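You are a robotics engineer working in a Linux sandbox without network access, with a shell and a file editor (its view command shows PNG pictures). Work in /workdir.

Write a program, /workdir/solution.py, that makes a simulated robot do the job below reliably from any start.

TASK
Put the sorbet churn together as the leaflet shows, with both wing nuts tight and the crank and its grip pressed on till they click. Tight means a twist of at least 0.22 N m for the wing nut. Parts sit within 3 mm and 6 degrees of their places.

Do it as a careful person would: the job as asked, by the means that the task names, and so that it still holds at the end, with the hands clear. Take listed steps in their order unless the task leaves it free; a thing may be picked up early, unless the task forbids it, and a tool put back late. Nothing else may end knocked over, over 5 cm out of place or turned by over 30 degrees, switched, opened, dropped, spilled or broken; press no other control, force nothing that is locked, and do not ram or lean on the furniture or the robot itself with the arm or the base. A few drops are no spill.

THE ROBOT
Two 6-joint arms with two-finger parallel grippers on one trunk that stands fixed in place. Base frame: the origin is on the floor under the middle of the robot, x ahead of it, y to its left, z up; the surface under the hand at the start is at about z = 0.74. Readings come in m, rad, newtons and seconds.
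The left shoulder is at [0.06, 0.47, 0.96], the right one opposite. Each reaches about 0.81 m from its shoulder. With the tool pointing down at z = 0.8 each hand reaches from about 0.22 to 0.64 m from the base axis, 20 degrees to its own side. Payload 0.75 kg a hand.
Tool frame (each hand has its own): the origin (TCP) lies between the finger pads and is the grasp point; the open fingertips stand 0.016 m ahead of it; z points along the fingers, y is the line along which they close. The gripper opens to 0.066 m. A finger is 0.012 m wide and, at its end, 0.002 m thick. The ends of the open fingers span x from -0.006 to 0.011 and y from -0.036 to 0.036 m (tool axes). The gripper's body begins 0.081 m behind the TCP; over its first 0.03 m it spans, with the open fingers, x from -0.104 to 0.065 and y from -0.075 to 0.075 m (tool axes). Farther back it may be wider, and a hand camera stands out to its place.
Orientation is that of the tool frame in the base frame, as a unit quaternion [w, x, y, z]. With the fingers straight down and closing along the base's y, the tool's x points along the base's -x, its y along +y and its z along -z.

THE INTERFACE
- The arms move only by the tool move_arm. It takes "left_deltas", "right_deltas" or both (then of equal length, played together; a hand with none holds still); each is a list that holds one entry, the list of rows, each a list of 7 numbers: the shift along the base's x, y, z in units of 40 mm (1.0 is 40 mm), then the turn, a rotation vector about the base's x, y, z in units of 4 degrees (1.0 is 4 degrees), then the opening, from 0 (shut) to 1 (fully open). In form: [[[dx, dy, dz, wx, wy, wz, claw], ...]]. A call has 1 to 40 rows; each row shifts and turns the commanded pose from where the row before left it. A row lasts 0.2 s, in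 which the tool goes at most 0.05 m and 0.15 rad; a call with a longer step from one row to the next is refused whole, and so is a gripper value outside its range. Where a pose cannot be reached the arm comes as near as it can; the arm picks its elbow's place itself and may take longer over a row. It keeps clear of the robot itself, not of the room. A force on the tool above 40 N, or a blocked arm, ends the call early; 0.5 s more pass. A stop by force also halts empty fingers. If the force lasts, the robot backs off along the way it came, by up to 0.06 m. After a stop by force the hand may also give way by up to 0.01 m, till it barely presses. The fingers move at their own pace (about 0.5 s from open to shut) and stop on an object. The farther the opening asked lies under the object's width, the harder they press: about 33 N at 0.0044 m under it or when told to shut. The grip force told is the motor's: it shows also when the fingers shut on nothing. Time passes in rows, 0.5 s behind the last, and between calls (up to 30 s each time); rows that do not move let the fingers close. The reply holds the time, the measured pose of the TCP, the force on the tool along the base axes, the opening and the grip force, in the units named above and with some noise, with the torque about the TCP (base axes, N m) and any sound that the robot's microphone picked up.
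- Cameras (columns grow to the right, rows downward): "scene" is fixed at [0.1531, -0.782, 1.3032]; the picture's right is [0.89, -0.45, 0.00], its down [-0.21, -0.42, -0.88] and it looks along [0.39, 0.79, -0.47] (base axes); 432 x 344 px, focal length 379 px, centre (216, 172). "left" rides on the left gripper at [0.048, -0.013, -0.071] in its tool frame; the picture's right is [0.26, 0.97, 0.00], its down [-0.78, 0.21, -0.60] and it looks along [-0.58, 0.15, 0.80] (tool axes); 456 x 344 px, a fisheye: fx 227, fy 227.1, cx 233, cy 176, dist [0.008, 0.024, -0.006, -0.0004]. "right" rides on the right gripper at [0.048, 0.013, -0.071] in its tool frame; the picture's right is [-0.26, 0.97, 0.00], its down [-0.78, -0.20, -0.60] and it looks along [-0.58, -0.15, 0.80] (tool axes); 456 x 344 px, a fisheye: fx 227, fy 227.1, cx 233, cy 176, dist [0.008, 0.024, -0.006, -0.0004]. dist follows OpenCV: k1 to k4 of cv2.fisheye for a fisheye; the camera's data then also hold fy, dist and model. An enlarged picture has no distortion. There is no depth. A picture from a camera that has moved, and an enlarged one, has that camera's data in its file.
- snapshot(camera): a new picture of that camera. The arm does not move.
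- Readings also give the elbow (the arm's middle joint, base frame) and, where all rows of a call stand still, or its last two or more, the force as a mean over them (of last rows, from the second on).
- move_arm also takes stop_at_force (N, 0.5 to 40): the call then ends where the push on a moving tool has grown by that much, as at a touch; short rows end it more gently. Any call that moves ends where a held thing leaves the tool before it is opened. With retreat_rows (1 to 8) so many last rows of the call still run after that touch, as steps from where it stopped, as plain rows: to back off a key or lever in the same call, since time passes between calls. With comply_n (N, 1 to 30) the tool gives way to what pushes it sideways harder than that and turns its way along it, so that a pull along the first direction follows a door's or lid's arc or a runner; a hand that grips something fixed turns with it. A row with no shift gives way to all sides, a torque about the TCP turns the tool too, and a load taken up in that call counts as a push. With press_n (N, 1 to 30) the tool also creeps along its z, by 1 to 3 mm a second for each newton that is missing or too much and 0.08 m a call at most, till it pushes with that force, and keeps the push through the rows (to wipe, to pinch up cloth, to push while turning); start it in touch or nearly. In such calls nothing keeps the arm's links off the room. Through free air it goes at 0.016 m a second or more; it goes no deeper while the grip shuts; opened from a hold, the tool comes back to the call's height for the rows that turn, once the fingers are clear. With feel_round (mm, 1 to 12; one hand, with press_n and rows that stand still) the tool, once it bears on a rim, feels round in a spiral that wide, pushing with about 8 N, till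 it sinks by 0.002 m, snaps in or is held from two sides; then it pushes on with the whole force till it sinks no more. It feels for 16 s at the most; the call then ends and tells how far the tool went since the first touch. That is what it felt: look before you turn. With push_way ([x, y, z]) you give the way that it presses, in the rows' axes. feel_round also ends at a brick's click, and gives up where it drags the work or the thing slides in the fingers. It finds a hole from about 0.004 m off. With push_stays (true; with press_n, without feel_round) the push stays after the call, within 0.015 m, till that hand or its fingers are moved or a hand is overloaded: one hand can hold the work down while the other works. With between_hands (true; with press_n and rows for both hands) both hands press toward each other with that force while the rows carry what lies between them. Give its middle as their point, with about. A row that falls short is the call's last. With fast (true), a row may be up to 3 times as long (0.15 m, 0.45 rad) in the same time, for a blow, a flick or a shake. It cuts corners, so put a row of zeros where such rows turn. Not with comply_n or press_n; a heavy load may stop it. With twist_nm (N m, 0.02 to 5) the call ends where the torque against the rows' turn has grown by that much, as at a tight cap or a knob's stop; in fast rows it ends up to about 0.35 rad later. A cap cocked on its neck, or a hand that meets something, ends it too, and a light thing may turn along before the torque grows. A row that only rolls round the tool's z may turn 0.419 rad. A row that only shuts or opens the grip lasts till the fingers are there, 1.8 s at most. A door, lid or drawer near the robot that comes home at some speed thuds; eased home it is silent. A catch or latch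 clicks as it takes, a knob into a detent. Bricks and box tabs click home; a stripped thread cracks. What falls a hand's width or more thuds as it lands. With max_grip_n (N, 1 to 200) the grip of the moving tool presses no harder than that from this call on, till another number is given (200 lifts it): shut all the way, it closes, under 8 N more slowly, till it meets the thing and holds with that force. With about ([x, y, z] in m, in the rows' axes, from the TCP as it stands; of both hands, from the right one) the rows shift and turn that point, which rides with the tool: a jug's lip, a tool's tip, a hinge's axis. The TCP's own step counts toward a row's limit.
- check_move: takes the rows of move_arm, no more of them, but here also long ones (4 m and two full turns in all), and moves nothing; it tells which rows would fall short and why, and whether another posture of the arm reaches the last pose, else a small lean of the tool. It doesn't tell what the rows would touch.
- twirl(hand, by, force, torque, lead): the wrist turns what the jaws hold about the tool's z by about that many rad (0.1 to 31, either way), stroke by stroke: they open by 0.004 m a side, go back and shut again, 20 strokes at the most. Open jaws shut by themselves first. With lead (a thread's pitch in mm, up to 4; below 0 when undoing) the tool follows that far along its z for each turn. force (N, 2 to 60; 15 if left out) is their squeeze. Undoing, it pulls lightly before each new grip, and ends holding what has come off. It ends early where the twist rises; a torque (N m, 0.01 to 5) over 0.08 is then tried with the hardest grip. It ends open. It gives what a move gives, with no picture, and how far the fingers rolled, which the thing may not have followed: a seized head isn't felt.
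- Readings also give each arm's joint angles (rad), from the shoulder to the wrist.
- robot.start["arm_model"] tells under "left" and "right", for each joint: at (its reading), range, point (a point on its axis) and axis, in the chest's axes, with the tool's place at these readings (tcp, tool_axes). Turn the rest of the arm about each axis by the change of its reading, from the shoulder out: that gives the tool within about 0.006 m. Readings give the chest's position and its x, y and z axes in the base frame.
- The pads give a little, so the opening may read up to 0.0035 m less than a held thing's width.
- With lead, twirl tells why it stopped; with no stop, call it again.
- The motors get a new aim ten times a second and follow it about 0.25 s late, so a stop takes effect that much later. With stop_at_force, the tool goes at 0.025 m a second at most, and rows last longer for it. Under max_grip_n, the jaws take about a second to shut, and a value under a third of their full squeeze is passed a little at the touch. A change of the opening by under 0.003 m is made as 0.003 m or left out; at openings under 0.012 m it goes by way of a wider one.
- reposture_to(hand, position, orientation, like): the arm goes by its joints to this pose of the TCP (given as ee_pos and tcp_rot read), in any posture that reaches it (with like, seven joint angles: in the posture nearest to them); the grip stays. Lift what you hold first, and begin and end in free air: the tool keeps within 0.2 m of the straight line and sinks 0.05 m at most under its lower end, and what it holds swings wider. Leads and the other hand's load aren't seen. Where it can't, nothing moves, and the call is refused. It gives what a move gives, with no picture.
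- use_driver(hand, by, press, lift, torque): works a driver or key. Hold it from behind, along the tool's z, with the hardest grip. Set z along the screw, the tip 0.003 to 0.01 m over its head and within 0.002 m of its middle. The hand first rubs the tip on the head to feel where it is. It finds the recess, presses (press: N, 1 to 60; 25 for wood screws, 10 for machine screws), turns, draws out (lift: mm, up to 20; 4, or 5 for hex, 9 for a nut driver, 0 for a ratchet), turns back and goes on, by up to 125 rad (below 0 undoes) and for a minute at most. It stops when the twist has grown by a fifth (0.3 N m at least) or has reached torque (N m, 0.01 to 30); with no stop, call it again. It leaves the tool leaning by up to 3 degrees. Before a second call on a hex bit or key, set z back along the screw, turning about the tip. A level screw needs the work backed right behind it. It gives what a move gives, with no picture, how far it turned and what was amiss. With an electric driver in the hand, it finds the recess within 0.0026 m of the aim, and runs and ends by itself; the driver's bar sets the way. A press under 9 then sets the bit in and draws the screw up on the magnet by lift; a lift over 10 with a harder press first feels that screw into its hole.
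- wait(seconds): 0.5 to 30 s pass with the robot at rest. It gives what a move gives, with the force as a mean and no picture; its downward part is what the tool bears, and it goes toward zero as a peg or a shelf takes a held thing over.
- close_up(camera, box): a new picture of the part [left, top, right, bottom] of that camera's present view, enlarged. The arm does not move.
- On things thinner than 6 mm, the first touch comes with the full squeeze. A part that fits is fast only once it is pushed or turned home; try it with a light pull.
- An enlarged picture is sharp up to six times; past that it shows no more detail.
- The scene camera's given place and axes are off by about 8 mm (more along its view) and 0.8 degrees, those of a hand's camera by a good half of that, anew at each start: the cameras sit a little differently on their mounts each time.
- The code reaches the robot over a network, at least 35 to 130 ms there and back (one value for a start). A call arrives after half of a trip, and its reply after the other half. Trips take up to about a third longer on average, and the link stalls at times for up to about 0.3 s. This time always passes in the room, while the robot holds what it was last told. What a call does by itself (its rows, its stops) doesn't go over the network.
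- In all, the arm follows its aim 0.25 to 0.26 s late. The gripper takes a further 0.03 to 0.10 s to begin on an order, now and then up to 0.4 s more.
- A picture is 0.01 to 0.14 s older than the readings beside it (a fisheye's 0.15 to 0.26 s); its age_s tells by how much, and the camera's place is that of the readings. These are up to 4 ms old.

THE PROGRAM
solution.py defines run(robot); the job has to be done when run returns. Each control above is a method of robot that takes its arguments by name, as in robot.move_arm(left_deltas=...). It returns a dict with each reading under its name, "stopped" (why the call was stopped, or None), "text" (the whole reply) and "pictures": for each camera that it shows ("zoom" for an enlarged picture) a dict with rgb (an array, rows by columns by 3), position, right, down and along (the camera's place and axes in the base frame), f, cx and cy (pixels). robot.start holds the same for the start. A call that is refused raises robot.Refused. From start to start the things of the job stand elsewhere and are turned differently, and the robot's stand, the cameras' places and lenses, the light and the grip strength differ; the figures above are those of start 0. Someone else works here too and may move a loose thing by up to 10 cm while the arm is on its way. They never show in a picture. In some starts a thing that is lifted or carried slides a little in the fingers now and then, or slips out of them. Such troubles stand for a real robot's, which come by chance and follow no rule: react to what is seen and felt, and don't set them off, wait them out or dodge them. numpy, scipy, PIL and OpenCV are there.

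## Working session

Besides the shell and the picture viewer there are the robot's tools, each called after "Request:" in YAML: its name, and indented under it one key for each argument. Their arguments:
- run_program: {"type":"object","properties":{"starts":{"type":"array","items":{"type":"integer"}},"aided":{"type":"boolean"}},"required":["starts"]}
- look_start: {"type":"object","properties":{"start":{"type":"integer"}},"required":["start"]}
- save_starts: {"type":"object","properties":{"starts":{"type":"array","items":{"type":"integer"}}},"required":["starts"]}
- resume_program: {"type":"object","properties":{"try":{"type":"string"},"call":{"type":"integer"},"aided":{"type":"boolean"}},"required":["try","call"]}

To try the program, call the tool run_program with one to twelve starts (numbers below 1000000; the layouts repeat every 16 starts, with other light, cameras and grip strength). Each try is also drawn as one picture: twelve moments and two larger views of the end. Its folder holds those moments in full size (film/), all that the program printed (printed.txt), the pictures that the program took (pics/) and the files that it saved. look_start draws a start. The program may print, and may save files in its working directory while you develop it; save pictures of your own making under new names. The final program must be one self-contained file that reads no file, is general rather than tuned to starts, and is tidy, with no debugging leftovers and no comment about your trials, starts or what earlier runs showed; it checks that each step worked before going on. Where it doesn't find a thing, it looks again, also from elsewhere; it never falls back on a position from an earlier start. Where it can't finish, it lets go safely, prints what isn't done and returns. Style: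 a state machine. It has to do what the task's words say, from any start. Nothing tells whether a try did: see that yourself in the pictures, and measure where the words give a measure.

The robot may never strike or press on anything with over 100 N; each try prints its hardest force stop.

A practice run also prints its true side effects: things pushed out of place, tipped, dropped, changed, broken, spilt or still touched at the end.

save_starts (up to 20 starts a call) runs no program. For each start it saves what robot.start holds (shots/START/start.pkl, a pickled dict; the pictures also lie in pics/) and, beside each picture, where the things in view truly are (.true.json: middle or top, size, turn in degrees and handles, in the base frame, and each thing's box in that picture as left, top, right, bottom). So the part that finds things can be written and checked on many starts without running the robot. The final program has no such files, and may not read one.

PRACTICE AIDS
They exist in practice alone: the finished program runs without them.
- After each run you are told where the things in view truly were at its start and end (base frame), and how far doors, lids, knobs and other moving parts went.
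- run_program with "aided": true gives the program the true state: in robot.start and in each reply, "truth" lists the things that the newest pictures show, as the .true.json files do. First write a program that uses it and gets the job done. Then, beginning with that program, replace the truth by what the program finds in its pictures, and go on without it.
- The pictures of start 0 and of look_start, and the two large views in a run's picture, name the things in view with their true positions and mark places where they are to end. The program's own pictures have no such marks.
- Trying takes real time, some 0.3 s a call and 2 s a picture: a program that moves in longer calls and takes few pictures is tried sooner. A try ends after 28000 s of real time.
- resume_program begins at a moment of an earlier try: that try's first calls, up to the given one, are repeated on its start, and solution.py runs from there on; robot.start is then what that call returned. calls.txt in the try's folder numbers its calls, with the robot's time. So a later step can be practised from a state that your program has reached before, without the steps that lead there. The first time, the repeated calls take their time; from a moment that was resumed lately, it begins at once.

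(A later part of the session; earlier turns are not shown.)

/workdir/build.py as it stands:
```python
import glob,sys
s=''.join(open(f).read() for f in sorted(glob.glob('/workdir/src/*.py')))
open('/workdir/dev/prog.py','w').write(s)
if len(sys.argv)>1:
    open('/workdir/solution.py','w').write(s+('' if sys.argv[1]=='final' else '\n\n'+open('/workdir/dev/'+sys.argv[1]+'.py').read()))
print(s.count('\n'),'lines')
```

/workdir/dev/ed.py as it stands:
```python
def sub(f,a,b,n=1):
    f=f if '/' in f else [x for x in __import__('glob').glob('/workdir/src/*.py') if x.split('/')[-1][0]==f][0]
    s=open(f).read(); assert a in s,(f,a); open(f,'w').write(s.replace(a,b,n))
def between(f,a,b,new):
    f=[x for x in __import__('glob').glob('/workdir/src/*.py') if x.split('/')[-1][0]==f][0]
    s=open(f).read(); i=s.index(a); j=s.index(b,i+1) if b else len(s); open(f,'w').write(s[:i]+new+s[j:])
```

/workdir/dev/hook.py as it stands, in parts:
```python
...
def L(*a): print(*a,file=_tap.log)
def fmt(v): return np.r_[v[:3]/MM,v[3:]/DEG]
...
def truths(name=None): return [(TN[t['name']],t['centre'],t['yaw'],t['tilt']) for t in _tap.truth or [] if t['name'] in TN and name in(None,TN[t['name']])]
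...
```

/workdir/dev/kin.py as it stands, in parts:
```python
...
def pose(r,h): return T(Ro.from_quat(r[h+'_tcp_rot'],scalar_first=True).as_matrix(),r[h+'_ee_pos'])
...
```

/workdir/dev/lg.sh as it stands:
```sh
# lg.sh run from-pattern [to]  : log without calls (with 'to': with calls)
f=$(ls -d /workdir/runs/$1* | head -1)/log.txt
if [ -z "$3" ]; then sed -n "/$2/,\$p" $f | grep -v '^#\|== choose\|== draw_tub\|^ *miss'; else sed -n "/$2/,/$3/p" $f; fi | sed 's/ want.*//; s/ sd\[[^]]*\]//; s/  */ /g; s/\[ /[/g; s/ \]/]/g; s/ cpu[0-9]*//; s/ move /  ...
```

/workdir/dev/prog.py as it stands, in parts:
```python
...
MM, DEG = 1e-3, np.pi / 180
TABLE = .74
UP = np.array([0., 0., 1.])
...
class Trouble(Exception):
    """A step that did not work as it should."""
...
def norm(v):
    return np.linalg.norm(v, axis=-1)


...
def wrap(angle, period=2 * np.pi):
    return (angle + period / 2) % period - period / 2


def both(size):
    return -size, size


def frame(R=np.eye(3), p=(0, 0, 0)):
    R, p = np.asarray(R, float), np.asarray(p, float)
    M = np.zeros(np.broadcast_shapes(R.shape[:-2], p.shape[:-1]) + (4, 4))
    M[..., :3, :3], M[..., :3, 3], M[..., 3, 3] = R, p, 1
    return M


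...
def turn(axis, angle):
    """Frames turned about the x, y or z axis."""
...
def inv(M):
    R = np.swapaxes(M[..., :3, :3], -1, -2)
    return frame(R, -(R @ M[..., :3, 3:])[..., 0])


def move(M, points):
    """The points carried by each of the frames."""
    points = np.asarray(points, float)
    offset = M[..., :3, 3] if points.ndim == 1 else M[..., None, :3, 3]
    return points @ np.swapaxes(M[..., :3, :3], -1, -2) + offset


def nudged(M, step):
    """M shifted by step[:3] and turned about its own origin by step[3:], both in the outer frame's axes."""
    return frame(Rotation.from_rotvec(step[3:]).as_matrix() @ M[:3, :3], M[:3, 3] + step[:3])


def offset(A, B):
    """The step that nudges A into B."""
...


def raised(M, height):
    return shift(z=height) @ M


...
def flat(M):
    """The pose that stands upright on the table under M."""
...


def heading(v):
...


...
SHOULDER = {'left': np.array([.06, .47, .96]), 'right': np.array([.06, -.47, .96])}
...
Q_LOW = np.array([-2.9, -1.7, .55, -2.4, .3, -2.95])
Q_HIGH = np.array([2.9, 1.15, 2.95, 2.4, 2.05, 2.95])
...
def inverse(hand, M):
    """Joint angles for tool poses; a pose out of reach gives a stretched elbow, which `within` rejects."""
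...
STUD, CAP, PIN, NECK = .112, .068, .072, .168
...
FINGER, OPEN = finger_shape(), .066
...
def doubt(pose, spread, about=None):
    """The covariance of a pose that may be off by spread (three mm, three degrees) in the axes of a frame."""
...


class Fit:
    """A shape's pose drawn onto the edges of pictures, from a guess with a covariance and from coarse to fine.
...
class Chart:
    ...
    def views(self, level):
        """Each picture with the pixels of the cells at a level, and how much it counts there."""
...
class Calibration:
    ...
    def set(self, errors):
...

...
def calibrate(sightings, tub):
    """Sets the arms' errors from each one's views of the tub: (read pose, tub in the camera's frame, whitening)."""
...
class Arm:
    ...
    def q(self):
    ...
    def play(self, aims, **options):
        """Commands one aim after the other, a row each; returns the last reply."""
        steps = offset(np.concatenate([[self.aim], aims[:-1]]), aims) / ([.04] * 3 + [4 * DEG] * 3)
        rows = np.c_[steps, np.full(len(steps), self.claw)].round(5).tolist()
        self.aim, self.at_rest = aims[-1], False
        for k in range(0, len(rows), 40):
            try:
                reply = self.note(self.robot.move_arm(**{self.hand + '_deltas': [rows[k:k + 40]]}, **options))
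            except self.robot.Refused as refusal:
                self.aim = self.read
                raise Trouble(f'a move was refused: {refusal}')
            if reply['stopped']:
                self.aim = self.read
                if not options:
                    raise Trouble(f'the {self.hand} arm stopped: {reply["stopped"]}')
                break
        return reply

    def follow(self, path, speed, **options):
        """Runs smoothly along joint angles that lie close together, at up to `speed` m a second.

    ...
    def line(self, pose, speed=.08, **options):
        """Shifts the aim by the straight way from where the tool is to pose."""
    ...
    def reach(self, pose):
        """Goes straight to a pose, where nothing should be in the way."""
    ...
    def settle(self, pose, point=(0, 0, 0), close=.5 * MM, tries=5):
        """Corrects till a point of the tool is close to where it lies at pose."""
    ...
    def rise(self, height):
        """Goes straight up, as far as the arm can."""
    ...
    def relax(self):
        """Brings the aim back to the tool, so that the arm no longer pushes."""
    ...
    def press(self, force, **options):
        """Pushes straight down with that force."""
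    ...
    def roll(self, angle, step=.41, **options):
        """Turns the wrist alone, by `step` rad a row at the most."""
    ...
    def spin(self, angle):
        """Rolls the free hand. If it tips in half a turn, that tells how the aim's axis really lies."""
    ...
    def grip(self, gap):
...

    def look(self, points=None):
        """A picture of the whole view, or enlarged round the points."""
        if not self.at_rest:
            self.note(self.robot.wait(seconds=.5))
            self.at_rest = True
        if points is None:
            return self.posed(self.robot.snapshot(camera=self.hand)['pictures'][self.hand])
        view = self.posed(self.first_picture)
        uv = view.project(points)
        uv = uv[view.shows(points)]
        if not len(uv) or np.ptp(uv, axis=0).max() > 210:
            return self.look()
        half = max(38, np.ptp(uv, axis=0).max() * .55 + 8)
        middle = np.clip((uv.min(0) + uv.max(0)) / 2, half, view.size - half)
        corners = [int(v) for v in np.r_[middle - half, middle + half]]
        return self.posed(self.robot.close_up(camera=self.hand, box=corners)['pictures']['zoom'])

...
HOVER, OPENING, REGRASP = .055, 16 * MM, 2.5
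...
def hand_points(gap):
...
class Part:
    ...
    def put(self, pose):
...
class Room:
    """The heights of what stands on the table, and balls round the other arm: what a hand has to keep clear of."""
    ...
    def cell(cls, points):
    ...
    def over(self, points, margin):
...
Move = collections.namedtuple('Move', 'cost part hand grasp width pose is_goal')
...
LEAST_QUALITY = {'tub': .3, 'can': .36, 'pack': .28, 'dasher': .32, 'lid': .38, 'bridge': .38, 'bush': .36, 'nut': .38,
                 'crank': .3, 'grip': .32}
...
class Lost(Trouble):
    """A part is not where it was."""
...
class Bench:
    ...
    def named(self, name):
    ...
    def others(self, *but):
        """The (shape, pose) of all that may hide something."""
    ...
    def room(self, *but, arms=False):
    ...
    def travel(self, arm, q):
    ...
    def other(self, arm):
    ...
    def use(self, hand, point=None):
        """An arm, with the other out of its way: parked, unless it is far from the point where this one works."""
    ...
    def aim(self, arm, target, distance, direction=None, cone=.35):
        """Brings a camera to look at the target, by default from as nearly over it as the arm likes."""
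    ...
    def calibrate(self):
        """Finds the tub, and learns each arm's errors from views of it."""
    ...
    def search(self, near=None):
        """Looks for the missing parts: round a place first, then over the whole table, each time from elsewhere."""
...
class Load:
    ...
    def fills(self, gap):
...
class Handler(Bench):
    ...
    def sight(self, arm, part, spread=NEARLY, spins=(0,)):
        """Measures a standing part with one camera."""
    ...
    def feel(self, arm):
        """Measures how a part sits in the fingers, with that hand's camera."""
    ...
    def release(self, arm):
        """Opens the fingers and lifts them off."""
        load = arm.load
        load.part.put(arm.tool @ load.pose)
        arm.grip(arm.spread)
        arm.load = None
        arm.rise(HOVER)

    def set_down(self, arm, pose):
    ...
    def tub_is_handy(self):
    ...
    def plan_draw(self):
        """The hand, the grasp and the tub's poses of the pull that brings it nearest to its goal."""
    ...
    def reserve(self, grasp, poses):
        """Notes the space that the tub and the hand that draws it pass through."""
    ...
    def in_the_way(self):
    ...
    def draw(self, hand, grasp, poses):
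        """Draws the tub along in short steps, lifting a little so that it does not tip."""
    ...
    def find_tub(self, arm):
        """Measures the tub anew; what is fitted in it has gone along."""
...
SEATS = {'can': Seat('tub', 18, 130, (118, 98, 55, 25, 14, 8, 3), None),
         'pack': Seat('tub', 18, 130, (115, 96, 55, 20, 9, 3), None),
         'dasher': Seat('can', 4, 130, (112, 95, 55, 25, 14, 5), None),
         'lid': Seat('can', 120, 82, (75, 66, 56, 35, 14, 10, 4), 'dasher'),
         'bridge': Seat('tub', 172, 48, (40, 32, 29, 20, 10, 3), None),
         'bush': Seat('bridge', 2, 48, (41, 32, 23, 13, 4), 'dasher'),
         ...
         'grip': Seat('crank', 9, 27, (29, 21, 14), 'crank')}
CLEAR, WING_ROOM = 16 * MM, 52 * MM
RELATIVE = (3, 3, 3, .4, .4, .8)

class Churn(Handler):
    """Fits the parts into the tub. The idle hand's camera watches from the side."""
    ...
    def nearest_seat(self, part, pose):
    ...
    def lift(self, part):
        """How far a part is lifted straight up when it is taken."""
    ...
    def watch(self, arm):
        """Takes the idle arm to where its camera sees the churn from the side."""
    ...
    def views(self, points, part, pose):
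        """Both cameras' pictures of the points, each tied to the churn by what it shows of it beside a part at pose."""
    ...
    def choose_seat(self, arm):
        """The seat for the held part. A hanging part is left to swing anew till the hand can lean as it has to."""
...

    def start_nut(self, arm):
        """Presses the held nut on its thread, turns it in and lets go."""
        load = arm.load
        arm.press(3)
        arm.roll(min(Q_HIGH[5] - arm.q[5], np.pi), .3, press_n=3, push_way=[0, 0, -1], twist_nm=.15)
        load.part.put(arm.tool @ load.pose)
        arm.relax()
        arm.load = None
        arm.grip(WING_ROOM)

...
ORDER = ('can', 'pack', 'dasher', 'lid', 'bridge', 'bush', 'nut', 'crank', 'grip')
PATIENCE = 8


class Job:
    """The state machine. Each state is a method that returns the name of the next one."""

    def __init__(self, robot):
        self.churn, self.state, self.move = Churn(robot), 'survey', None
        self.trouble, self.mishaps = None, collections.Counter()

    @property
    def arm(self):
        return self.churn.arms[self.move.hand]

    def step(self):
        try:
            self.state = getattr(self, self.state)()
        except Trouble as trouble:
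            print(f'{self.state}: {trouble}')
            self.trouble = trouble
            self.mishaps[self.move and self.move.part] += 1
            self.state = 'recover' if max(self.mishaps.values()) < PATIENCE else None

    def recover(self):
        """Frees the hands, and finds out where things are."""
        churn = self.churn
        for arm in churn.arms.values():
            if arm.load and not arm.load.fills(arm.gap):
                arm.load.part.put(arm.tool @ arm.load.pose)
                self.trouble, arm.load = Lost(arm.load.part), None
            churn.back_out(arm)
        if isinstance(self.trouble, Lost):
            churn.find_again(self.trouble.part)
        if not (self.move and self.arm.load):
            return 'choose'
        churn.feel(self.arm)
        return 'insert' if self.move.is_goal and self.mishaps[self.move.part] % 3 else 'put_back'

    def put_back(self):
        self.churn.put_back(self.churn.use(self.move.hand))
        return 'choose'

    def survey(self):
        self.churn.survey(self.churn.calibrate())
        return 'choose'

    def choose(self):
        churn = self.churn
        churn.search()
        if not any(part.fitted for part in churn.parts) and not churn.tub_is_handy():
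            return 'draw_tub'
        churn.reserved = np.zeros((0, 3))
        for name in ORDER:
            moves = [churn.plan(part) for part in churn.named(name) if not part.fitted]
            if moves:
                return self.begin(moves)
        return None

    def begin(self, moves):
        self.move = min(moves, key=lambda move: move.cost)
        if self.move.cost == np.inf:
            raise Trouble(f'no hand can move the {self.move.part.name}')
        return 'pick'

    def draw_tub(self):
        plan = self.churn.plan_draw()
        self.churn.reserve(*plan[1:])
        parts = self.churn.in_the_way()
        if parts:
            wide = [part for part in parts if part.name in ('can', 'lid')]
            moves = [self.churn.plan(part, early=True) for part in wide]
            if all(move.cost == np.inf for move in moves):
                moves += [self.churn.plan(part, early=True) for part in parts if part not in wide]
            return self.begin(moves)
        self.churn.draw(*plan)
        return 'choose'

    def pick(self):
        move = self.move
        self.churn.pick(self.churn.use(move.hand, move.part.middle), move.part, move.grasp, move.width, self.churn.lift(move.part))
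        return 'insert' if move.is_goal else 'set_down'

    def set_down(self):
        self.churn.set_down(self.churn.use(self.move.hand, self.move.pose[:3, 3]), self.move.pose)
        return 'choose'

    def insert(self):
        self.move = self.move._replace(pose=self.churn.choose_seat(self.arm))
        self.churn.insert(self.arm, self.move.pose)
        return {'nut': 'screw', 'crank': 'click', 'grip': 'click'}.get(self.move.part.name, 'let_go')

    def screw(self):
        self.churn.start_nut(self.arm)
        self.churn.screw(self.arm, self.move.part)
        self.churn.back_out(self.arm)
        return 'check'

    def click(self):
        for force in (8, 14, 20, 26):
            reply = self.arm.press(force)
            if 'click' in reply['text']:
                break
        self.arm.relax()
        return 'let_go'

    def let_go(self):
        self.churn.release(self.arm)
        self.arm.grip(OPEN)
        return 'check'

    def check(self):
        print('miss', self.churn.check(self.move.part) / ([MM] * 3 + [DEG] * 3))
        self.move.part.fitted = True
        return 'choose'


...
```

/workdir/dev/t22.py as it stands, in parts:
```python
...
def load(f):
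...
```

View /workdir/runs/036_start2/film.png

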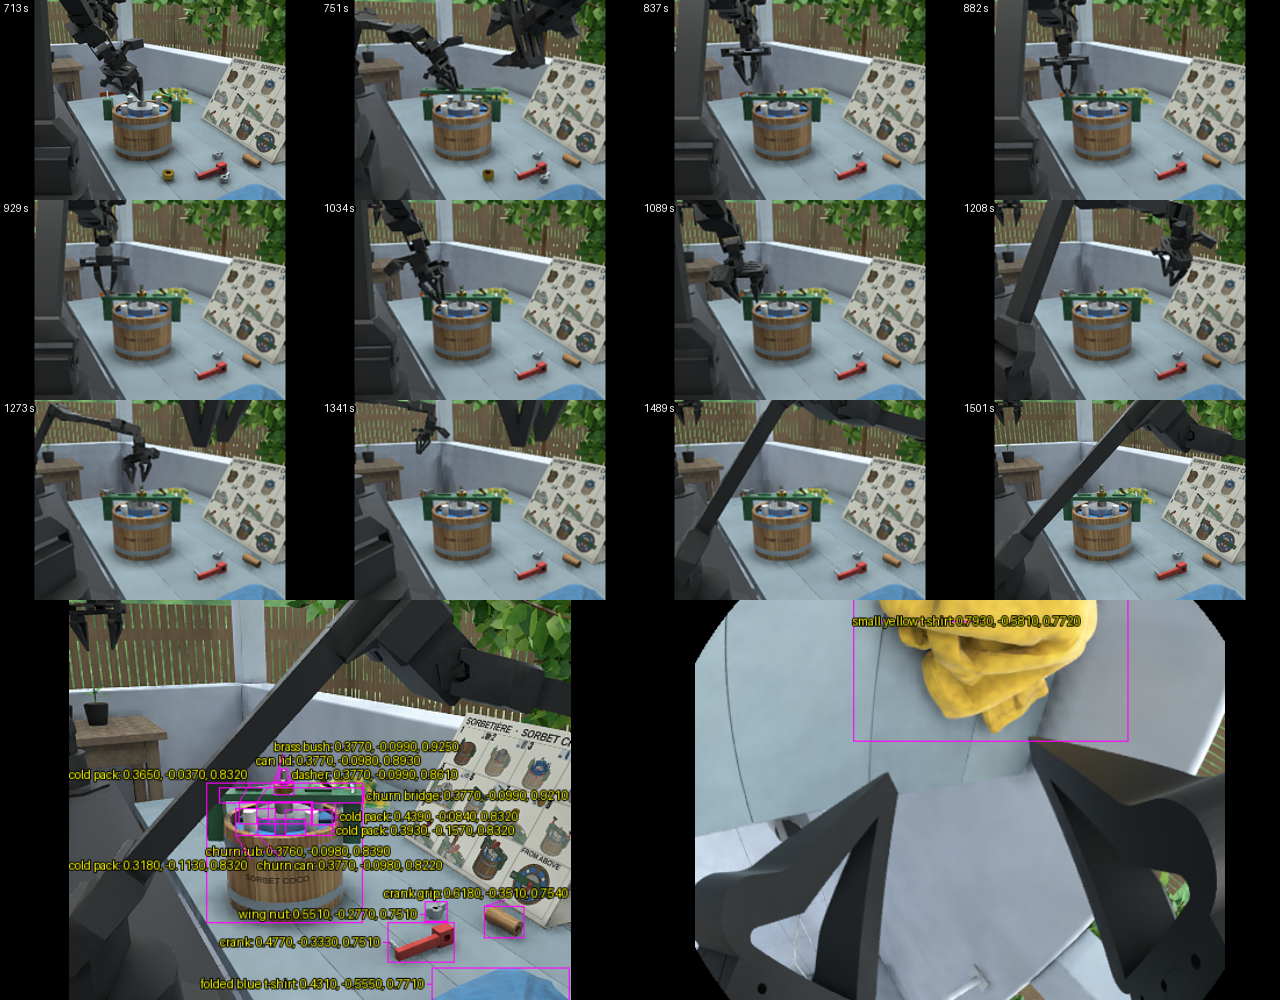

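```bash
cd /workdir; cat > /tmp/e.py <<'EOF'
exec(open('/workdir/dev/ed.py').read())
sub('d',"""            if reply['stopped']:
                self.aim = self.read
                if not options:
                    raise Trouble(f'the {self.hand} arm stopped: {reply["stopped"]}')
                break
        return reply
""","""            if reply['stopped']:
                self.aim = self.read
                break
        if self.load and not self.load.fills(self.gap):
            raise Trouble(f'the {self.load.part.name} has slipped out of the fingers')
        if reply['stopped'] and not options:
            raise Trouble(f'the {self.hand} arm stopped: {reply["stopped"]}')
        return reply
""")
sub('g',"""        load = arm.load
        load.part.put(arm.tool @ load.pose)
        arm.grip(arm.spread)
        arm.load = None
        arm.rise(HOVER)
""","""        arm.unload()
        arm.grip(arm.spread)
        arm.rise(HOVER)
""")
sub('d',"""    def look(self, points=None):""","""    def unload(self):
        \"\"\"Notes that the held part stays where it is now, and returns it.\"\"\"
        load, self.load = self.load, None
        load.part.put(self.tool @ load.pose)
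        return load.part

    def look(self, points=None):""")
between('h',"    def start_nut(self, arm):",None,'''    # ---- fastening

    def start_nut(self, arm):
        """Presses the held nut on its thread, turns it in and lets go."""
        arm.press(3)
        arm.roll(min(Q_HIGH[5] - arm.q[5], np.pi), .3, twist_nm=.15, **LIGHT_PUSH)
        arm.unload()
        arm.relax()
        arm.grip(WING_ROOM)

    def is_on_stud(self, part):
        miss = self.miss(part)
        return part.name == 'nut' and norm(miss[:2]) < 4 * MM and miss[2] < 16 * MM and norm(miss[3:5]) < 12 * DEG

    def nut_grasp(self, arm, nut, way):
        """The tool's pose on a nut from which the wrist can roll farthest that way."""
        tools = raised(flat(nut.pose), nut.pose[2, 3] - TABLE) @ nut.kind.alike @ nut.kind.grasps[0]
        rolls = way * inverse(arm.hand, tools)[:, 5]
        return tools[np.where(rolls > Q_LOW[5], rolls, np.inf).argmin()]

    def sight_nut(self, arm, nut):
        self.sight(arm, nut, (1.5, 1.5, 2, .5, .5, 10), (0, 15, 30, 45, 60, -20, -40, 90))

    def stroke(self, arm, nut, angle, step, twist, **options):
        """Takes a nut on its stud anew, turns it and lets go. Tells whether the twist came to that much."""
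        tool = self.nut_grasp(arm, nut, np.sign(angle))
        arm.spin(inverse(arm.hand, tool)[5] - arm.q[5])
        arm.settle(tool, close=1.3 * MM)
        arm.grip(0)
        before = arm.q[5]
        stopped = arm.roll(np.clip(before + angle, Q_LOW[5], Q_HIGH[5]) - before, step, twist_nm=twist, **options)['stopped']
        nut.put(nut.pose @ turn('z', before - arm.q[5]))
        if options:
            arm.relax()
        arm.grip(WING_ROOM)
        if stopped:
            arm.rise(10 * MM)
        self.sight_nut(arm, nut)
        return 'torque' in (stopped or '')

    def screw(self, arm, nut):
        """Runs a nut down, stroke by stroke, and tightens it. One that binds on the way is turned back."""
        if norm(arm.tool[:3, 3] - nut.middle) > .025:
            arm.claw, tool = WING_ROOM / OPEN, self.nut_grasp(arm, nut, 1)
            self.watch(self.other(arm))
            self.travel(arm, inverse(arm.hand, raised(tool, HOVER)))
            arm.reach(raised(tool, .015))
        self.sight_nut(arm, nut)
        top = nut.pose[2, 3]
        for count in range(24):
            idle = count > 2 and top - nut.pose[2, 3] < .8 * MM < self.miss(nut)[2] - 3 * MM
            if self.stroke(arm, nut, 6, .3, .12, **LIGHT_PUSH if idle else {}):
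                if self.miss(nut)[2] > 4 * MM:
                    for _ in range(2):
                        self.stroke(arm, nut, -6, .3, .5)
                elif self.stroke(arm, nut, 1.2, .03, TIGHT):
                    return
        raise Trouble('the nut does not get tight')

    def click(self, arm):
        """Presses the held part on, harder and harder, till it clicks."""
        for force in (8, 14, 20, 26, 32):
            reply = arm.press(min(force, 30))
            if 'click' in reply['text']:
                break
        arm.relax()
        return 'click' in reply['text']

    def square_crank(self, arm):
        """Turns the held crank across the bridge, as far as the hand can, and the dasher with it."""
        crank, start = arm.tool @ arm.load.pose, arm.tool
        axis, ways = frame(p=crank[:3, 3]), []
        for side in both(np.pi / 2):
            angle = wrap(heading(self.tub.pose[:, 0]) + side - heading(crank[:, 0]))
            turns = axis @ turn('z', np.linspace(0, angle, int(abs(angle) / (8 * DEG)) + 2)) @ inv(axis)
            good = self.room(*self.named('dasher')).cost(arm.hand, turns @ start, arm.spread, HOVER) < np.inf
            good &= abs(np.diff(inverse(arm.hand, turns @ start), axis=0, prepend=[arm.q])).max(1) < .5
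            pin = move(turns[-1] @ crank, (PIN, 0, 0))
            ways.append((10 * (not good[1:].all()) + norm(pin - SHOULDER['right']) + .02 * abs(angle), turns[1:]))
        cost, turns = min(ways, key=lambda way: way[0])
        if cost < 10:
            for tool in turns @ start:
                arm.line(tool)
            arm.settle(turns[-1] @ start, close=1.5 * MM, tries=2)
            dasher = self.named('dasher')[0]
            dasher.put(dasher.pose @ turn('z', offset(start, arm.tool)[5]))

    # ---- checking and recovering

    def miss(self, part):
        """The step from the nearest seat to a part."""
        return offset(self.nearest_seat(part, part.pose), part.pose)

    def check(self, part, guesses):
        """Measures a part that has been let go in the churn."""
        pictures = self.views(move(part.pose, part.shape.points), part, part.pose)
        tilt = .3 if part.name == 'pack' else 1.5
        fit = max((Fit(part.shape, guess, doubt(guess, (2, 2, 2, tilt, tilt, 3)), pictures, self.others(part))
                   for guess in guesses), key=lambda fit: fit.quality)
        if fit.quality < LEAST_QUALITY[part.name]:
            raise Lost(part)
        part.put(fit.pose)

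    def sits(self, part):
        """Whether a part is in its place. Only the can and the packs have room to stand beside it."""
        miss, free = self.miss(part), part.name in ('can', 'pack')
        return (norm(miss[:2]) < (2.3 if free else 4) * MM and abs(miss[2]) < 3 * MM and norm(miss[3:5]) < 4 * DEG
                and (part.name != 'pack' or abs(miss[5]) < 4.5 * DEG))

    def back_out(self, arm):
        """Lifts a hand, and what it holds, clear of what is round it."""
        if arm.load:
            arm.load.part.put(arm.tool @ arm.load.pose)
            lowest = arm.load.part.skin[:, 2].min()
            top = self.room().grown[2][Room.cell(arm.load.part.skin)].max()
            if lowest < top:
                arm.rise(top - lowest + 5 * MM)
            return
        if arm.claw == 0:
            arm.grip(arm.spread)
        if self.room().over(move(arm.tool, hand_points(arm.gap)), 2).min() < .02:
            arm.rise(HOVER)

    def find_in_churn(self, part):
        """Looks for a part in its nearest seat and over it; tells whether it is there."""
        seat, last = self.nearest_seat(part, part.pose), part.pose
        heights = np.array([0, *(h for h in SEATS[part.name].stations if h < 45)]) * MM
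        spins = turn('z', np.arange(0, np.pi, 20 * DEG) if part.name in ('nut', 'dasher') else [0])
        part.put(seat)
        self.watch(self.arms['left'])
        self.aim(self.arms['right'], part.middle, .25, np.array([-.3, -.4, 1]))
        try:
            self.check(part, (raised(seat, heights)[:, None] @ spins).reshape(-1, 4, 4))
        except Lost:
            part.put(last)
        return part.pose is not last

    def find_again(self, part):
        """Looks for a part that is not where it was: in its seat if it may have fallen there, else round about."""
        if part is self.tub:
            return self.find_tub(self.use('left' if self.arms['right'].load else 'right'))
        if norm((part.pose - self.nearest_seat(part, part.pose))[:2, 3]) > .04 or not self.find_in_churn(part):
            near = part.middle * (1, 1, 0) + UP * TABLE
            part.put(None)
            self.search(near)
''')
sub('h',"CLEAR, WING_ROOM = 16 * MM, 52 * MM\n","CLEAR, WING_ROOM, TIGHT = 16 * MM, 52 * MM, .34\nLIGHT_PUSH = {'press_n': 3, 'push_way': [0, 0, -1]}\n")
between('i',"class Job:",None,'''class Job:
    """The state machine. Each state is a method that returns the name of the next one."""

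    def __init__(self, robot):
        self.churn, self.state, self.move = Churn(robot), 'survey', None
        self.trouble, self.mishaps, self.fast = None, collections.Counter(), set()

    @property
    def arm(self):
        return self.churn.arms[self.move.hand]

    @property
    def part(self):
        return self.move and self.move.part

    def step(self):
        try:
            self.state = getattr(self, self.state)()
        except (Trouble, ValueError) as trouble:
            print(f'{self.state}: {trouble}')
            self.trouble = trouble
            self.mishaps[self.part] += 1
            self.state = 'recover' if self.mishaps[self.part] < PATIENCE else 'finish'

    def survey(self):
        self.churn.survey(self.churn.calibrate())
        return 'choose'

    def choose(self):
        """Picks the next step of the leaflet."""
        churn = self.churn
        churn.search()
        if not any(part.fitted for part in churn.parts) and not churn.tub_is_handy():
            return 'draw_tub'
        churn.reserved = np.zeros((0, 3))
        for name in ORDER:
            parts = [part for part in churn.named(name) if not part.fitted]
            for part in parts:
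                if churn.is_on_stud(part) and part not in self.fast:
                    self.move = Move(0, part, 'right', None, None, part.pose, True)
                    return 'screw'
                if part in self.fast or churn.sits(part) and name not in FASTENING:
                    part.fitted = True
                    return 'choose'
            if parts:
                return self.begin([churn.plan(part) for part in parts])
        return 'finish'

    def begin(self, moves):
        self.move = min(moves, key=lambda move: move.cost)
        if self.move.cost == np.inf:
            raise Trouble(f'no hand can move the {self.part.name}')
        return 'pick'

    def draw_tub(self):
        """Draws the tub nearer, or first clears its way."""
        plan = self.churn.plan_draw()
        self.churn.reserve(*plan[1:])
        parts = self.churn.in_the_way()
        if parts:
            wide = [part for part in parts if part.name in ('can', 'lid')]
            moves = [self.churn.plan(part, early=True) for part in wide]
            if all(move.cost == np.inf for move in moves):
                moves += [self.churn.plan(part, early=True) for part in parts if part not in wide]
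            return self.begin(moves)
        self.churn.draw(*plan)
        return 'choose'

    def pick(self):
        arm = self.churn.use(self.move.hand, self.part.middle)
        self.churn.pick(arm, self.part, self.move.grasp, self.move.width, self.churn.lift(self.part))
        return 'insert' if self.move.is_goal else 'set_down'

    def set_down(self):
        self.churn.set_down(self.churn.use(self.move.hand, self.move.pose[:3, 3]), self.move.pose)
        return 'choose'

    def insert(self):
        self.churn.insert(self.arm, self.churn.choose_seat(self.arm))
        return FASTENING.get(self.part.name, 'let_go')

    def screw(self):
        if self.arm.load:
            self.churn.start_nut(self.arm)
        self.churn.screw(self.arm, self.part)
        self.fast.add(self.part)
        self.churn.back_out(self.arm)
        return 'check'

    def click(self):
        if not self.churn.click(self.arm):
            raise Trouble(f'the {self.part.name} does not click')
        self.fast.add(self.part)
        if self.part.name == 'crank':
            self.churn.square_crank(self.arm)
        return 'let_go'

    def let_go(self):
        self.churn.release(self.arm)
        self.arm.grip(OPEN)
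        return 'check'

    def check(self):
        churn, part = self.churn, self.part
        churn.check(part, [part.pose] + [churn.nearest_seat(part, part.pose)] * (part not in self.fast))
        if not churn.sits(part):
            raise Trouble(f'the {part.name} is beside its place')
        return 'choose'

    def recover(self):
        """Frees the hands, and finds out where things are."""
        churn = self.churn
        for arm in churn.arms.values():
            if arm.load and arm.load.part in self.fast:
                arm.unload()
            elif arm.load and not arm.load.fills(arm.gap):
                self.trouble = Lost(arm.unload())
            churn.back_out(arm)
        if isinstance(self.trouble, Lost) and self.trouble.part not in self.fast:
            churn.find_again(self.trouble.part)
        if churn.bare is None:
            return 'survey'
        if not (self.move and self.arm.load):
            return 'choose'
        churn.feel(self.arm)
        return 'insert' if self.move.is_goal and self.mishaps[self.part] % 3 else 'put_back'

    def put_back(self):
        self.churn.put_back(self.churn.use(self.move.hand))
        return 'choose'

    def finish(self):
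        """Sets down what a hand still holds, takes the hands clear and tells what is not done."""
        churn = self.churn
        for arm in sorted(churn.arms.values(), key=lambda arm: not arm.load):
            for action in (churn.back_out, churn.put_back, churn.park):
                try:
                    if arm.load or action != churn.put_back:
                        action(arm)
                except (Trouble, ValueError) as trouble:
                    print(f'finish: {trouble}')
        undone = [part.name for name in ORDER for part in churn.named(name) if not part.fitted]
        print('Not fitted: ' + ', '.join(undone) if undone else 'The churn is put together.')


def run(robot):
    job = Job(robot)
    while job.state:
        job.step()
''')
sub('i',"PATIENCE = 8\n","FASTENING = {'nut': 'screw', 'crank': 'click', 'grip': 'click'}\nPATIENCE = 8\n")
EOF
python3 /tmp/e.py
cat >> dev/hook.py <<'EOF'

_chk=Churn.check
def _check(s,part,g):
    _chk(s,part,g);t=sorted(truths(part.name),key=lambda t:norm(t[1]-part.middle))[:1]
    L(f"  CHECK {part.name} miss{fmt(s.miss(part))} mid{part.middle/MM} tub{s.tub.pose[:2,3]/MM} y{heading(s.tub.pose[:,0])/DEG:.1f} truth{t}{truths('tub')}")
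Churn.check=_check
_st=Job.step
def _step(s):
    t,st=s.trouble,s.state;_st(s)
    if s.trouble is not t:
        L('  TROUBLE',st,s.trouble)
        if not isinstance(s.trouble,Trouble):
            import traceback;L(''.join(traceback.format_exception(s.trouble)))
Job.step=_step
EOF
cat > dev/cfg.py <<'EOF'
def stop(job): return sum(job.mishaps.values())>3
def prep(job):
    for a in job.churn.arms.values(): a.aim=nudged(a.aim,np.zeros(6))
    job.mishaps=collections.Counter();job.fast=set();p=job.churn.named('bridge')[0];p.put(flat(p.pose))
    for a in job.churn.arms.values(): a.slop=np.ones(6);a.spread=OPEN
def after(job,robot):
    b=job.churn;a=b.use('right');nut=[n for n in b.named('nut') if n.fitted][0]
    a.claw=WING_ROOM/OPEN;t=b.nut_grasp(a,nut,1);b.travel(a,inverse('right',raised(t,.04)));a.reach(raised(t,.015));b.sight_nut(a,nut)
    a.settle(b.nut_grasp(a,nut,1));a.grip(0)
    for k in range(22):
        a.roll(.06 if k<12 else .1)
        if k%2: a.look();L([t for t in truths('nut')],truths('tub'))
    a.grip(WING_ROOM);b.sight_nut(a,nut);L(truths('nut'))
EOF
python3 build.py e2; cat resume.txt
```

```text
2106 lines
025_start2 555
```

Request:
resume_program:
  try: "025_start2"
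  call: 555
  aided: true

```text
start 2: the program ran to its end; ended at 1375 s after 479 calls; force stops 2, the hardest at 64 N; side effects: churn crank is still touched; picture: runs/037_start2/film.png
truly, at the start (base frame, m): churn tub middle [0.518, 0.066, 0.839], turned -89.0 degrees; churn can middle [0.293, -0.095, 0.804], turned -162.0 degrees; cold pack middle [0.462, -0.13, 0.814], turned 93.0 degrees; cold pack middle [0.297, 0.035, 0.814], turned -94.0 degrees; cold pack middle [0.299, -0.192, 0.814], turned -5.0 degrees; cold pack middle [0.325, 0.171, 0.814], turned 135.0 degrees; dasher middle [0.511, 0.398, 0.747], turned -78.0 degrees; can lid middle [0.563, -0.179, 0.755], turned -173.0 degrees; churn bridge middle [0.482, 0.287, 0.749], turned -177.0 degrees; brass bush middle [0.361, -0.305, 0.751], turned -2.0 degrees; wing nut middle [0.487, -0.384, 0.751], turned -166.0 degrees; wing nut middle [0.551, -0.277, 0.751], turned 4.0 degrees; crank middle [0.477, -0.333, 0.751], turned 179.0 degrees; crank grip middle [0.618, -0.351, 0.754], turned -83.0 degrees
truly, at the end (base frame, m): churn tub middle [0.376, -0.097, 0.839], turned -32.0 degrees; churn can middle [0.376, -0.098, 0.822], turned -162.0 degrees; cold pack middle [0.439, -0.084, 0.832], turned 103.0 degrees; cold pack middle [0.315, -0.111, 0.832], turned -78.0 degrees; cold pack middle [0.392, -0.157, 0.832], turned 14.0 degrees; cold pack middle [0.364, -0.035, 0.832], turned -170.0 degrees; dasher middle [0.376, -0.097, 0.861], turned -166.0 degrees; can lid middle [0.376, -0.098, 0.893], turned 124.0 degrees; churn bridge middle [0.376, -0.098, 0.921], turned 148.0 degrees; brass bush middle [0.377, -0.098, 0.925], turned 3.0 degrees; wing nut middle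 [0.281, -0.037, 0.935], turned -142.0 degrees; wing nut middle [0.47, -0.157, 0.935], turned -33.0 degrees; crank middle [0.055, -0.082, 0.158], turned 143.0 degrees; crank grip middle [0.618, -0.351, 0.754], turned -83.0 degrees; sorbet churn leaflet middle [0.786, -0.185, 0.873], turned -96.0 degrees
pick: the fingers did not get the crank
click: the right arm stopped: stopped in row 1 (right hand): the force on the tool passed its limit at 64 N (the readings are from after the stop); the commanded pose is now the measured one
click: the crank does not click
put_back: there is no place to set the crank down
CRASH after Trouble('the crank has slipped out of the fingers')
```

```bash
cd /workdir; W=230 sh dev/lg.sh 037_start2 '== pick bridge' | grep -v 'fit.* nut\|fit.*whole' | head -90
```

```text
== pick bridge left cost3.7 lean35/35 [480.8 288]->[376.9 -96.7] #555
 fit1 #558 bridge q0.55 n416 d[0.7 -0.8 0.5 0.1 -0.1 -0.1] at[481.5 287.2 740.5] y-176.7
 fit2 #567 bridge q0.49 n303 d[-0.1 -0.5 -0.1 -1.4 -0.1 0.1] at[478.3 286.9 788] y-176.4
== insert #567
 fit5 #573 bridge q0.52 n621 d[0.2 0.5 -1.2 0.3 -0.5 -0.6] at[381.4 -99.6 966.8] y148.1
 fit8 #578 bridge q0.51 n617 d[0.7 0 0.6 -0.1 -0.3 -0.2] at[377.7 -95.5 970.3] y148.7
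== let_go #591
== check #594
 fit11 #597 bridge q0.60 n721 d[0 0.7 -0.1 -0.5 0.1 0] at[377.3 -96.2 911.1] y148.8
 fit12 #597 bridge q0.60 n721 d[0.4 0.5 -0.6 -0.6 -0.1 0.1] at[377.3 -96.2 911.1] y148.8
 CHECK bridge miss[0.4 0.5 -0.6 -0.6 -0.1 0.1] mid[377.3 -96.1 919.9] tub[376.9 -96.7] y148.6 truth[('bridge' [0.378 -0.098 0.921] 149.0 0)][('tub' [0.377 -0.098 0.839] -32.0 0)]
== pick bush right cost0.0 lean0/0 [361.9 -304.8]->[377.3 -96.2] #597
 fit13 #601 bush q0.57 n220 d[-0.9 1.6 -0.8 0.1 -0.1 0] at[361 -303.2 739] y0.0
 fit14 #609 bush q0.65 n193 d[1.2 1 1.4 0.4 -1.2 -0] at[361.9 -301.3 792.4] y-0.2
== insert #609
 fit17 #615 bush q0.59 n258 d[0.3 1.4 -0.4 -0.6 0.3 0] at[380.8 -94.5 975.4] y-1.0
 fit18 #615 dasher q0.46 n135 d[-0.1 0 -0.2 0.1 -0.2 0.4] at[379 -98.5 762.8] y13.5
 fit21 #620 bush q0.58 n257 d[-1.6 0.3 0.3 -0.1 0.1 0.2] at[375.3 -96.7 971] y-1.0
 fit22 #620 dasher q0.46 n87 d[-0.1 0 -0.5 -0.2 -0.1 0.3] at[378.9 -98.4 762.3] y13.8
 fit25 #627 bush q0.58 n254 d[0.4 -0.1 -0.4 -0.2 0.4 -0] at[377.2 -96.6 966.5] y-1.2
 fit26 #627 dasher q0.47 n93 d[-0.1 0 -0.2 0.1 0 0.4] at[378.9 -98.5 762.1] y14.2
== let_go #637
== check #640
 fit29 #643 bush q0.63 n194 d[0 -0.9 0.3 -0.1 -0.5 0] at[376.5 -97 913.5] y-1.1
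 fit30 #643 bush q0.63 n197 d[-0.7 -0.8 0.4 -0.2 -0.4 0] at[376.6 -97 913.5] y-1.2
 CHECK bush miss[-0.7 -0.8 0.4 -0.2 -0.4 0] mid[376.5 -96.9 924.5] tub[376.9 -96.7] y148.6 truth[('bush' [0.377 -0.099 0.925] -4.0 0)][('tub' [0.377 -0.098 0.839] -32.0 0)]
== pick nut right cost0.0 lean0/0 [487.6 -384.8]->[281.5 -38.1] #643
== insert #656
== screw #673
== check #776
 CHECK nut miss[-0.3 1 -1.1 -0.9 0.1 -5.7] mid[281.3 -36.9 933.1] tub[376.9 -96.7] y148.6 truth[('nut' [0.28 -0.037 0.935] -142.0 0)][('tub' [0.375 -0.097 0.839] -32.0 0)]
== pick nut right cost0.1 lean0/0 [552 -277.1]->[473 -154.3] #779
== insert #791
== screw #812
== check #906
 CHECK nut miss[-0.5 -1.3 -0.7 -0.9 -0.1 -0.5] mid[472.5 -155.4 933.4] tub[376.9 -96.7] y148.6 truth[('nut' [0.47 -0.157 0.935] -33.0 0)][('tub' [0.376 -0.097 0.839] -32.0 0)]
== pick crank right cost7.0 lean0/0 [512.4 -351.3]->[478.7 -454.7] #909
 fit119 #912 crank q0.41 n322 d[-0.7 2.3 0 0.4 -0.4 1.5] at[511.7 -349 751.7] y-179.1
 TROUBLE pick the fingers did not get the crank
== recover #917
== pick crank right cost7.2 lean1/0 [511.7 -349]->[478.7 -454.7] #919
 fit120 #922 crank q0.49 n289 d[1.6 0 -2 -0.2 -0.2 1.6] at[513.4 -349.1 749.6] y-177.5
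 fit121 #931 crank q0.49 n100 d[1.1 -0.6 4.1 2.6 -2.3 -0.3] at[513.1 -348.7 804.5] y-177.6
== set_down #931
 fit122 #934 crank q0.52 n96 d[-1 -0.1 -1.4 1.7 0.2 -0.6] at[480.9 -452.4 809.9] y149.4
 fit123 #941 crank q0.48 n277 d[0.9 -1.4 -2.4 -0.7 -0.6 4] at[479.6 -456.2 750.6] y154.0
== pick crank right cost6.5 lean40/50 [479.6 -456.2]->[588.3 -431.1] #941
 fit124 #944 crank q0.50 n344 d[-1.3 2.2 0.7 -0.5 -0.7 0.3] at[478.3 -454 751.3] y154.3
 fit125 #952 crank q0.51 n340 d[-2 -2 -0.9 0.3 -0.1 -0.8] at[477.6 -456.1 804.4] y153.7
== set_down #952
 fit126 #955 crank q0.51 n331 d[0.8 -0.2 0.2 -0.9 -0.3 -0.8] at[581.9 -429.6 788.2] y26.9
 fit127 #962 crank q0.54 n283 d[-2.2 1.8 -3.3 -0.3 -0.4 -3.3] at[586.2 -429.3 736.7] y26.7
== pick crank right cost0.0 lean1/1 [586.2 -429.3]->[376.8 -96.4] #962
 fit128 #965 crank q0.50 n357 d[1 -1.3 -1.8 0.1 0 -0] at[587.2 -430.6 734.9] y26.7
 fit129 #973 crank q0.48 n354 d[1.2 0.7 0.2 0.9 -0.6 1.3] at[586.2 -431 786.3] y27.6
== insert #973
 fit132 #977 crank q0.45 n561 d[0.8 -1.1 -1.4 -5.2 -1 -0.5] at[385 -96.8 983.3] y103.5
 fit133 #977 dasher q0.51 n39 d[0 0 -0.1 0.1 0.1 -0.1] at[378.9 -98.5 762] y14.1
 fit136 #982 crank q0.46 n540 d[0.2 0.2 1.4 -0.3 -0.4 0.5] at[376.9 -96.8 971.7] y104.8
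 fit137 #982 dasher q0.48 n17 d[0 0 0 0 -0.2 -0.1] at[378.8 -98.5 762] y14.0
 fit140 #990 crank q0.46 n562 d[0.2 -0.1 -0.7 0.1 0.5 -0.2] at[376.7 -97.1 964] y103.9
 fit141 #990 dasher q0.00 n0 d[0 0 0 0 0 0] at[378.8 -98.5 762] y14.0
== click #993
 TROUBLE click the right arm stopped: stopped in row 1 (right hand): the force on the tool passed its limit at 64 N (the readings are from after the stop); the commanded pose is now the measured one
== recover #999
 fit142 #1002 crank q0.23 n379 d[-0.7 -0.9 2.7 9.3 4.3 0.6] at[379.2 -92.5 985.6] y104.5
 fit143 #1002 crank q0.23 n379 d[-0.2 -1.6 2.3 4.6 3.1 0.6] at[379.4 -92.2 985.4] y104.7
 fit144 #1002 crank q0.23 n370 d[-1.4 1.8 3.6 12.6 5.5 0.6] at[378.7 -90.8 986.4] y104.2
 fit145 #1002 crank q0.23 n375 d[0.2 -2.5 1.9 -0.2 2.1 0.5] at[379.5 -92.1 985.3] y104.9
 fit146 #1002 crank q0.23 n296 d[-1.2 5.1 2.2 0.2 0.2 -1.2] at[379.2 -88.6 985.1] y102.4
 fit147 #1002 crank q0.23 n377 d[0.4 -3.2 1.3 -4.8 1 0.3] at[379.6 -91.8 985] y104.9
 fit148 #1002 crank q0.21 n279 d[-3.2 6.3 0.4 1.9 6 1] at[377.3 -88.4 983.3] y105.3
 fit149 #1002 crank q0.17 n395 d[-1.1 -0.2 0 -1.2 4.1 1.7] at[377.8 -87.9 984.2] y105.6
 fit150 #1002 crank q0.15 n278 d[-1.1 0 0.5 -3.3 -0.5 0.7] at[379.7 -95.7 983.6] y103.7
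 fit151 #1002 crank q0.17 n394 d[-1.4 -0.1 -0.6 -3 3.3 1.5] at[377.3 -86.9 984.1] y105.6
 fit152 #1002 crank q0.19 n248 d[-1 -1 1 -5.7 -0.9 0.1] at[380 -97.8 984.4] y102.9
 fit153 #1002 crank q0.16 n398 d[-1.7 -0.7 -0.9 -6.4 3.2 1.4] at[376.7 -86.7 984.4] y105.3
 fit154 #1002 crank q0.18 n229 d[-0.8 -1.8 0.1 -6.3 -0.4 -0.4] at[380.4 -99.5 983.9] y102.4
 fit155 #1002 crank q0.15 n403 d[-1.2 2 0.7 3.5 -1.1 1.6] at[377 -83.2 986.7] y110.3
 fit156 #1002 crank q0.19 n225 d[-0.9 -1.1 -0.1 -1.6 0.7 -0.1] at[380.5 -99.7 984.1] y102.5
== insert #1002
 fit159 #1006 crank q0.25 n556 d[-0.4 -1.2 2.1 0.5 1 -1.2] at[376 -98.2 983] y102.9
 fit160 #1006 crank q0.30 n541 d[-0.2 -1.6 2.9 1.3 1.8 -0.9] at[376 -97.5 984] y103.1
 fit161 #1006 crank q0.25 n546 d[-1 2.2 3.3 5.4 2.9 -1] at[375.7 -95.8 984.2] y103.1
 fit162 #1006 crank q0.31 n534 d[0 -2.7 2.6 -3.6 0.6 -1.1] at[375.9 -97.6 983.9] y103.0
 fit163 #1006 crank q0.19 n547 d[-1.7 5.2 3.1 -1 0.5 -1.6] at[375.2 -93.8 984] y102.4
 fit164 #1006 crank q0.27 n481 d[0.1 -2.7 3.3 -3.6 0.3 -1.2] at[375.8 -96.7 984.9] y102.9
 fit165 #1006 crank q0.16 n530 d[-1.1 5.5 2.8 -2.2 0.4 1.7] at[376 -94.6 983.8] y105.8
 fit166 #1006 dasher q0.39 n53 d[0 0 0 0.1 0.1 -0.1] at[378.9 -98.6 762] y13.9
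```

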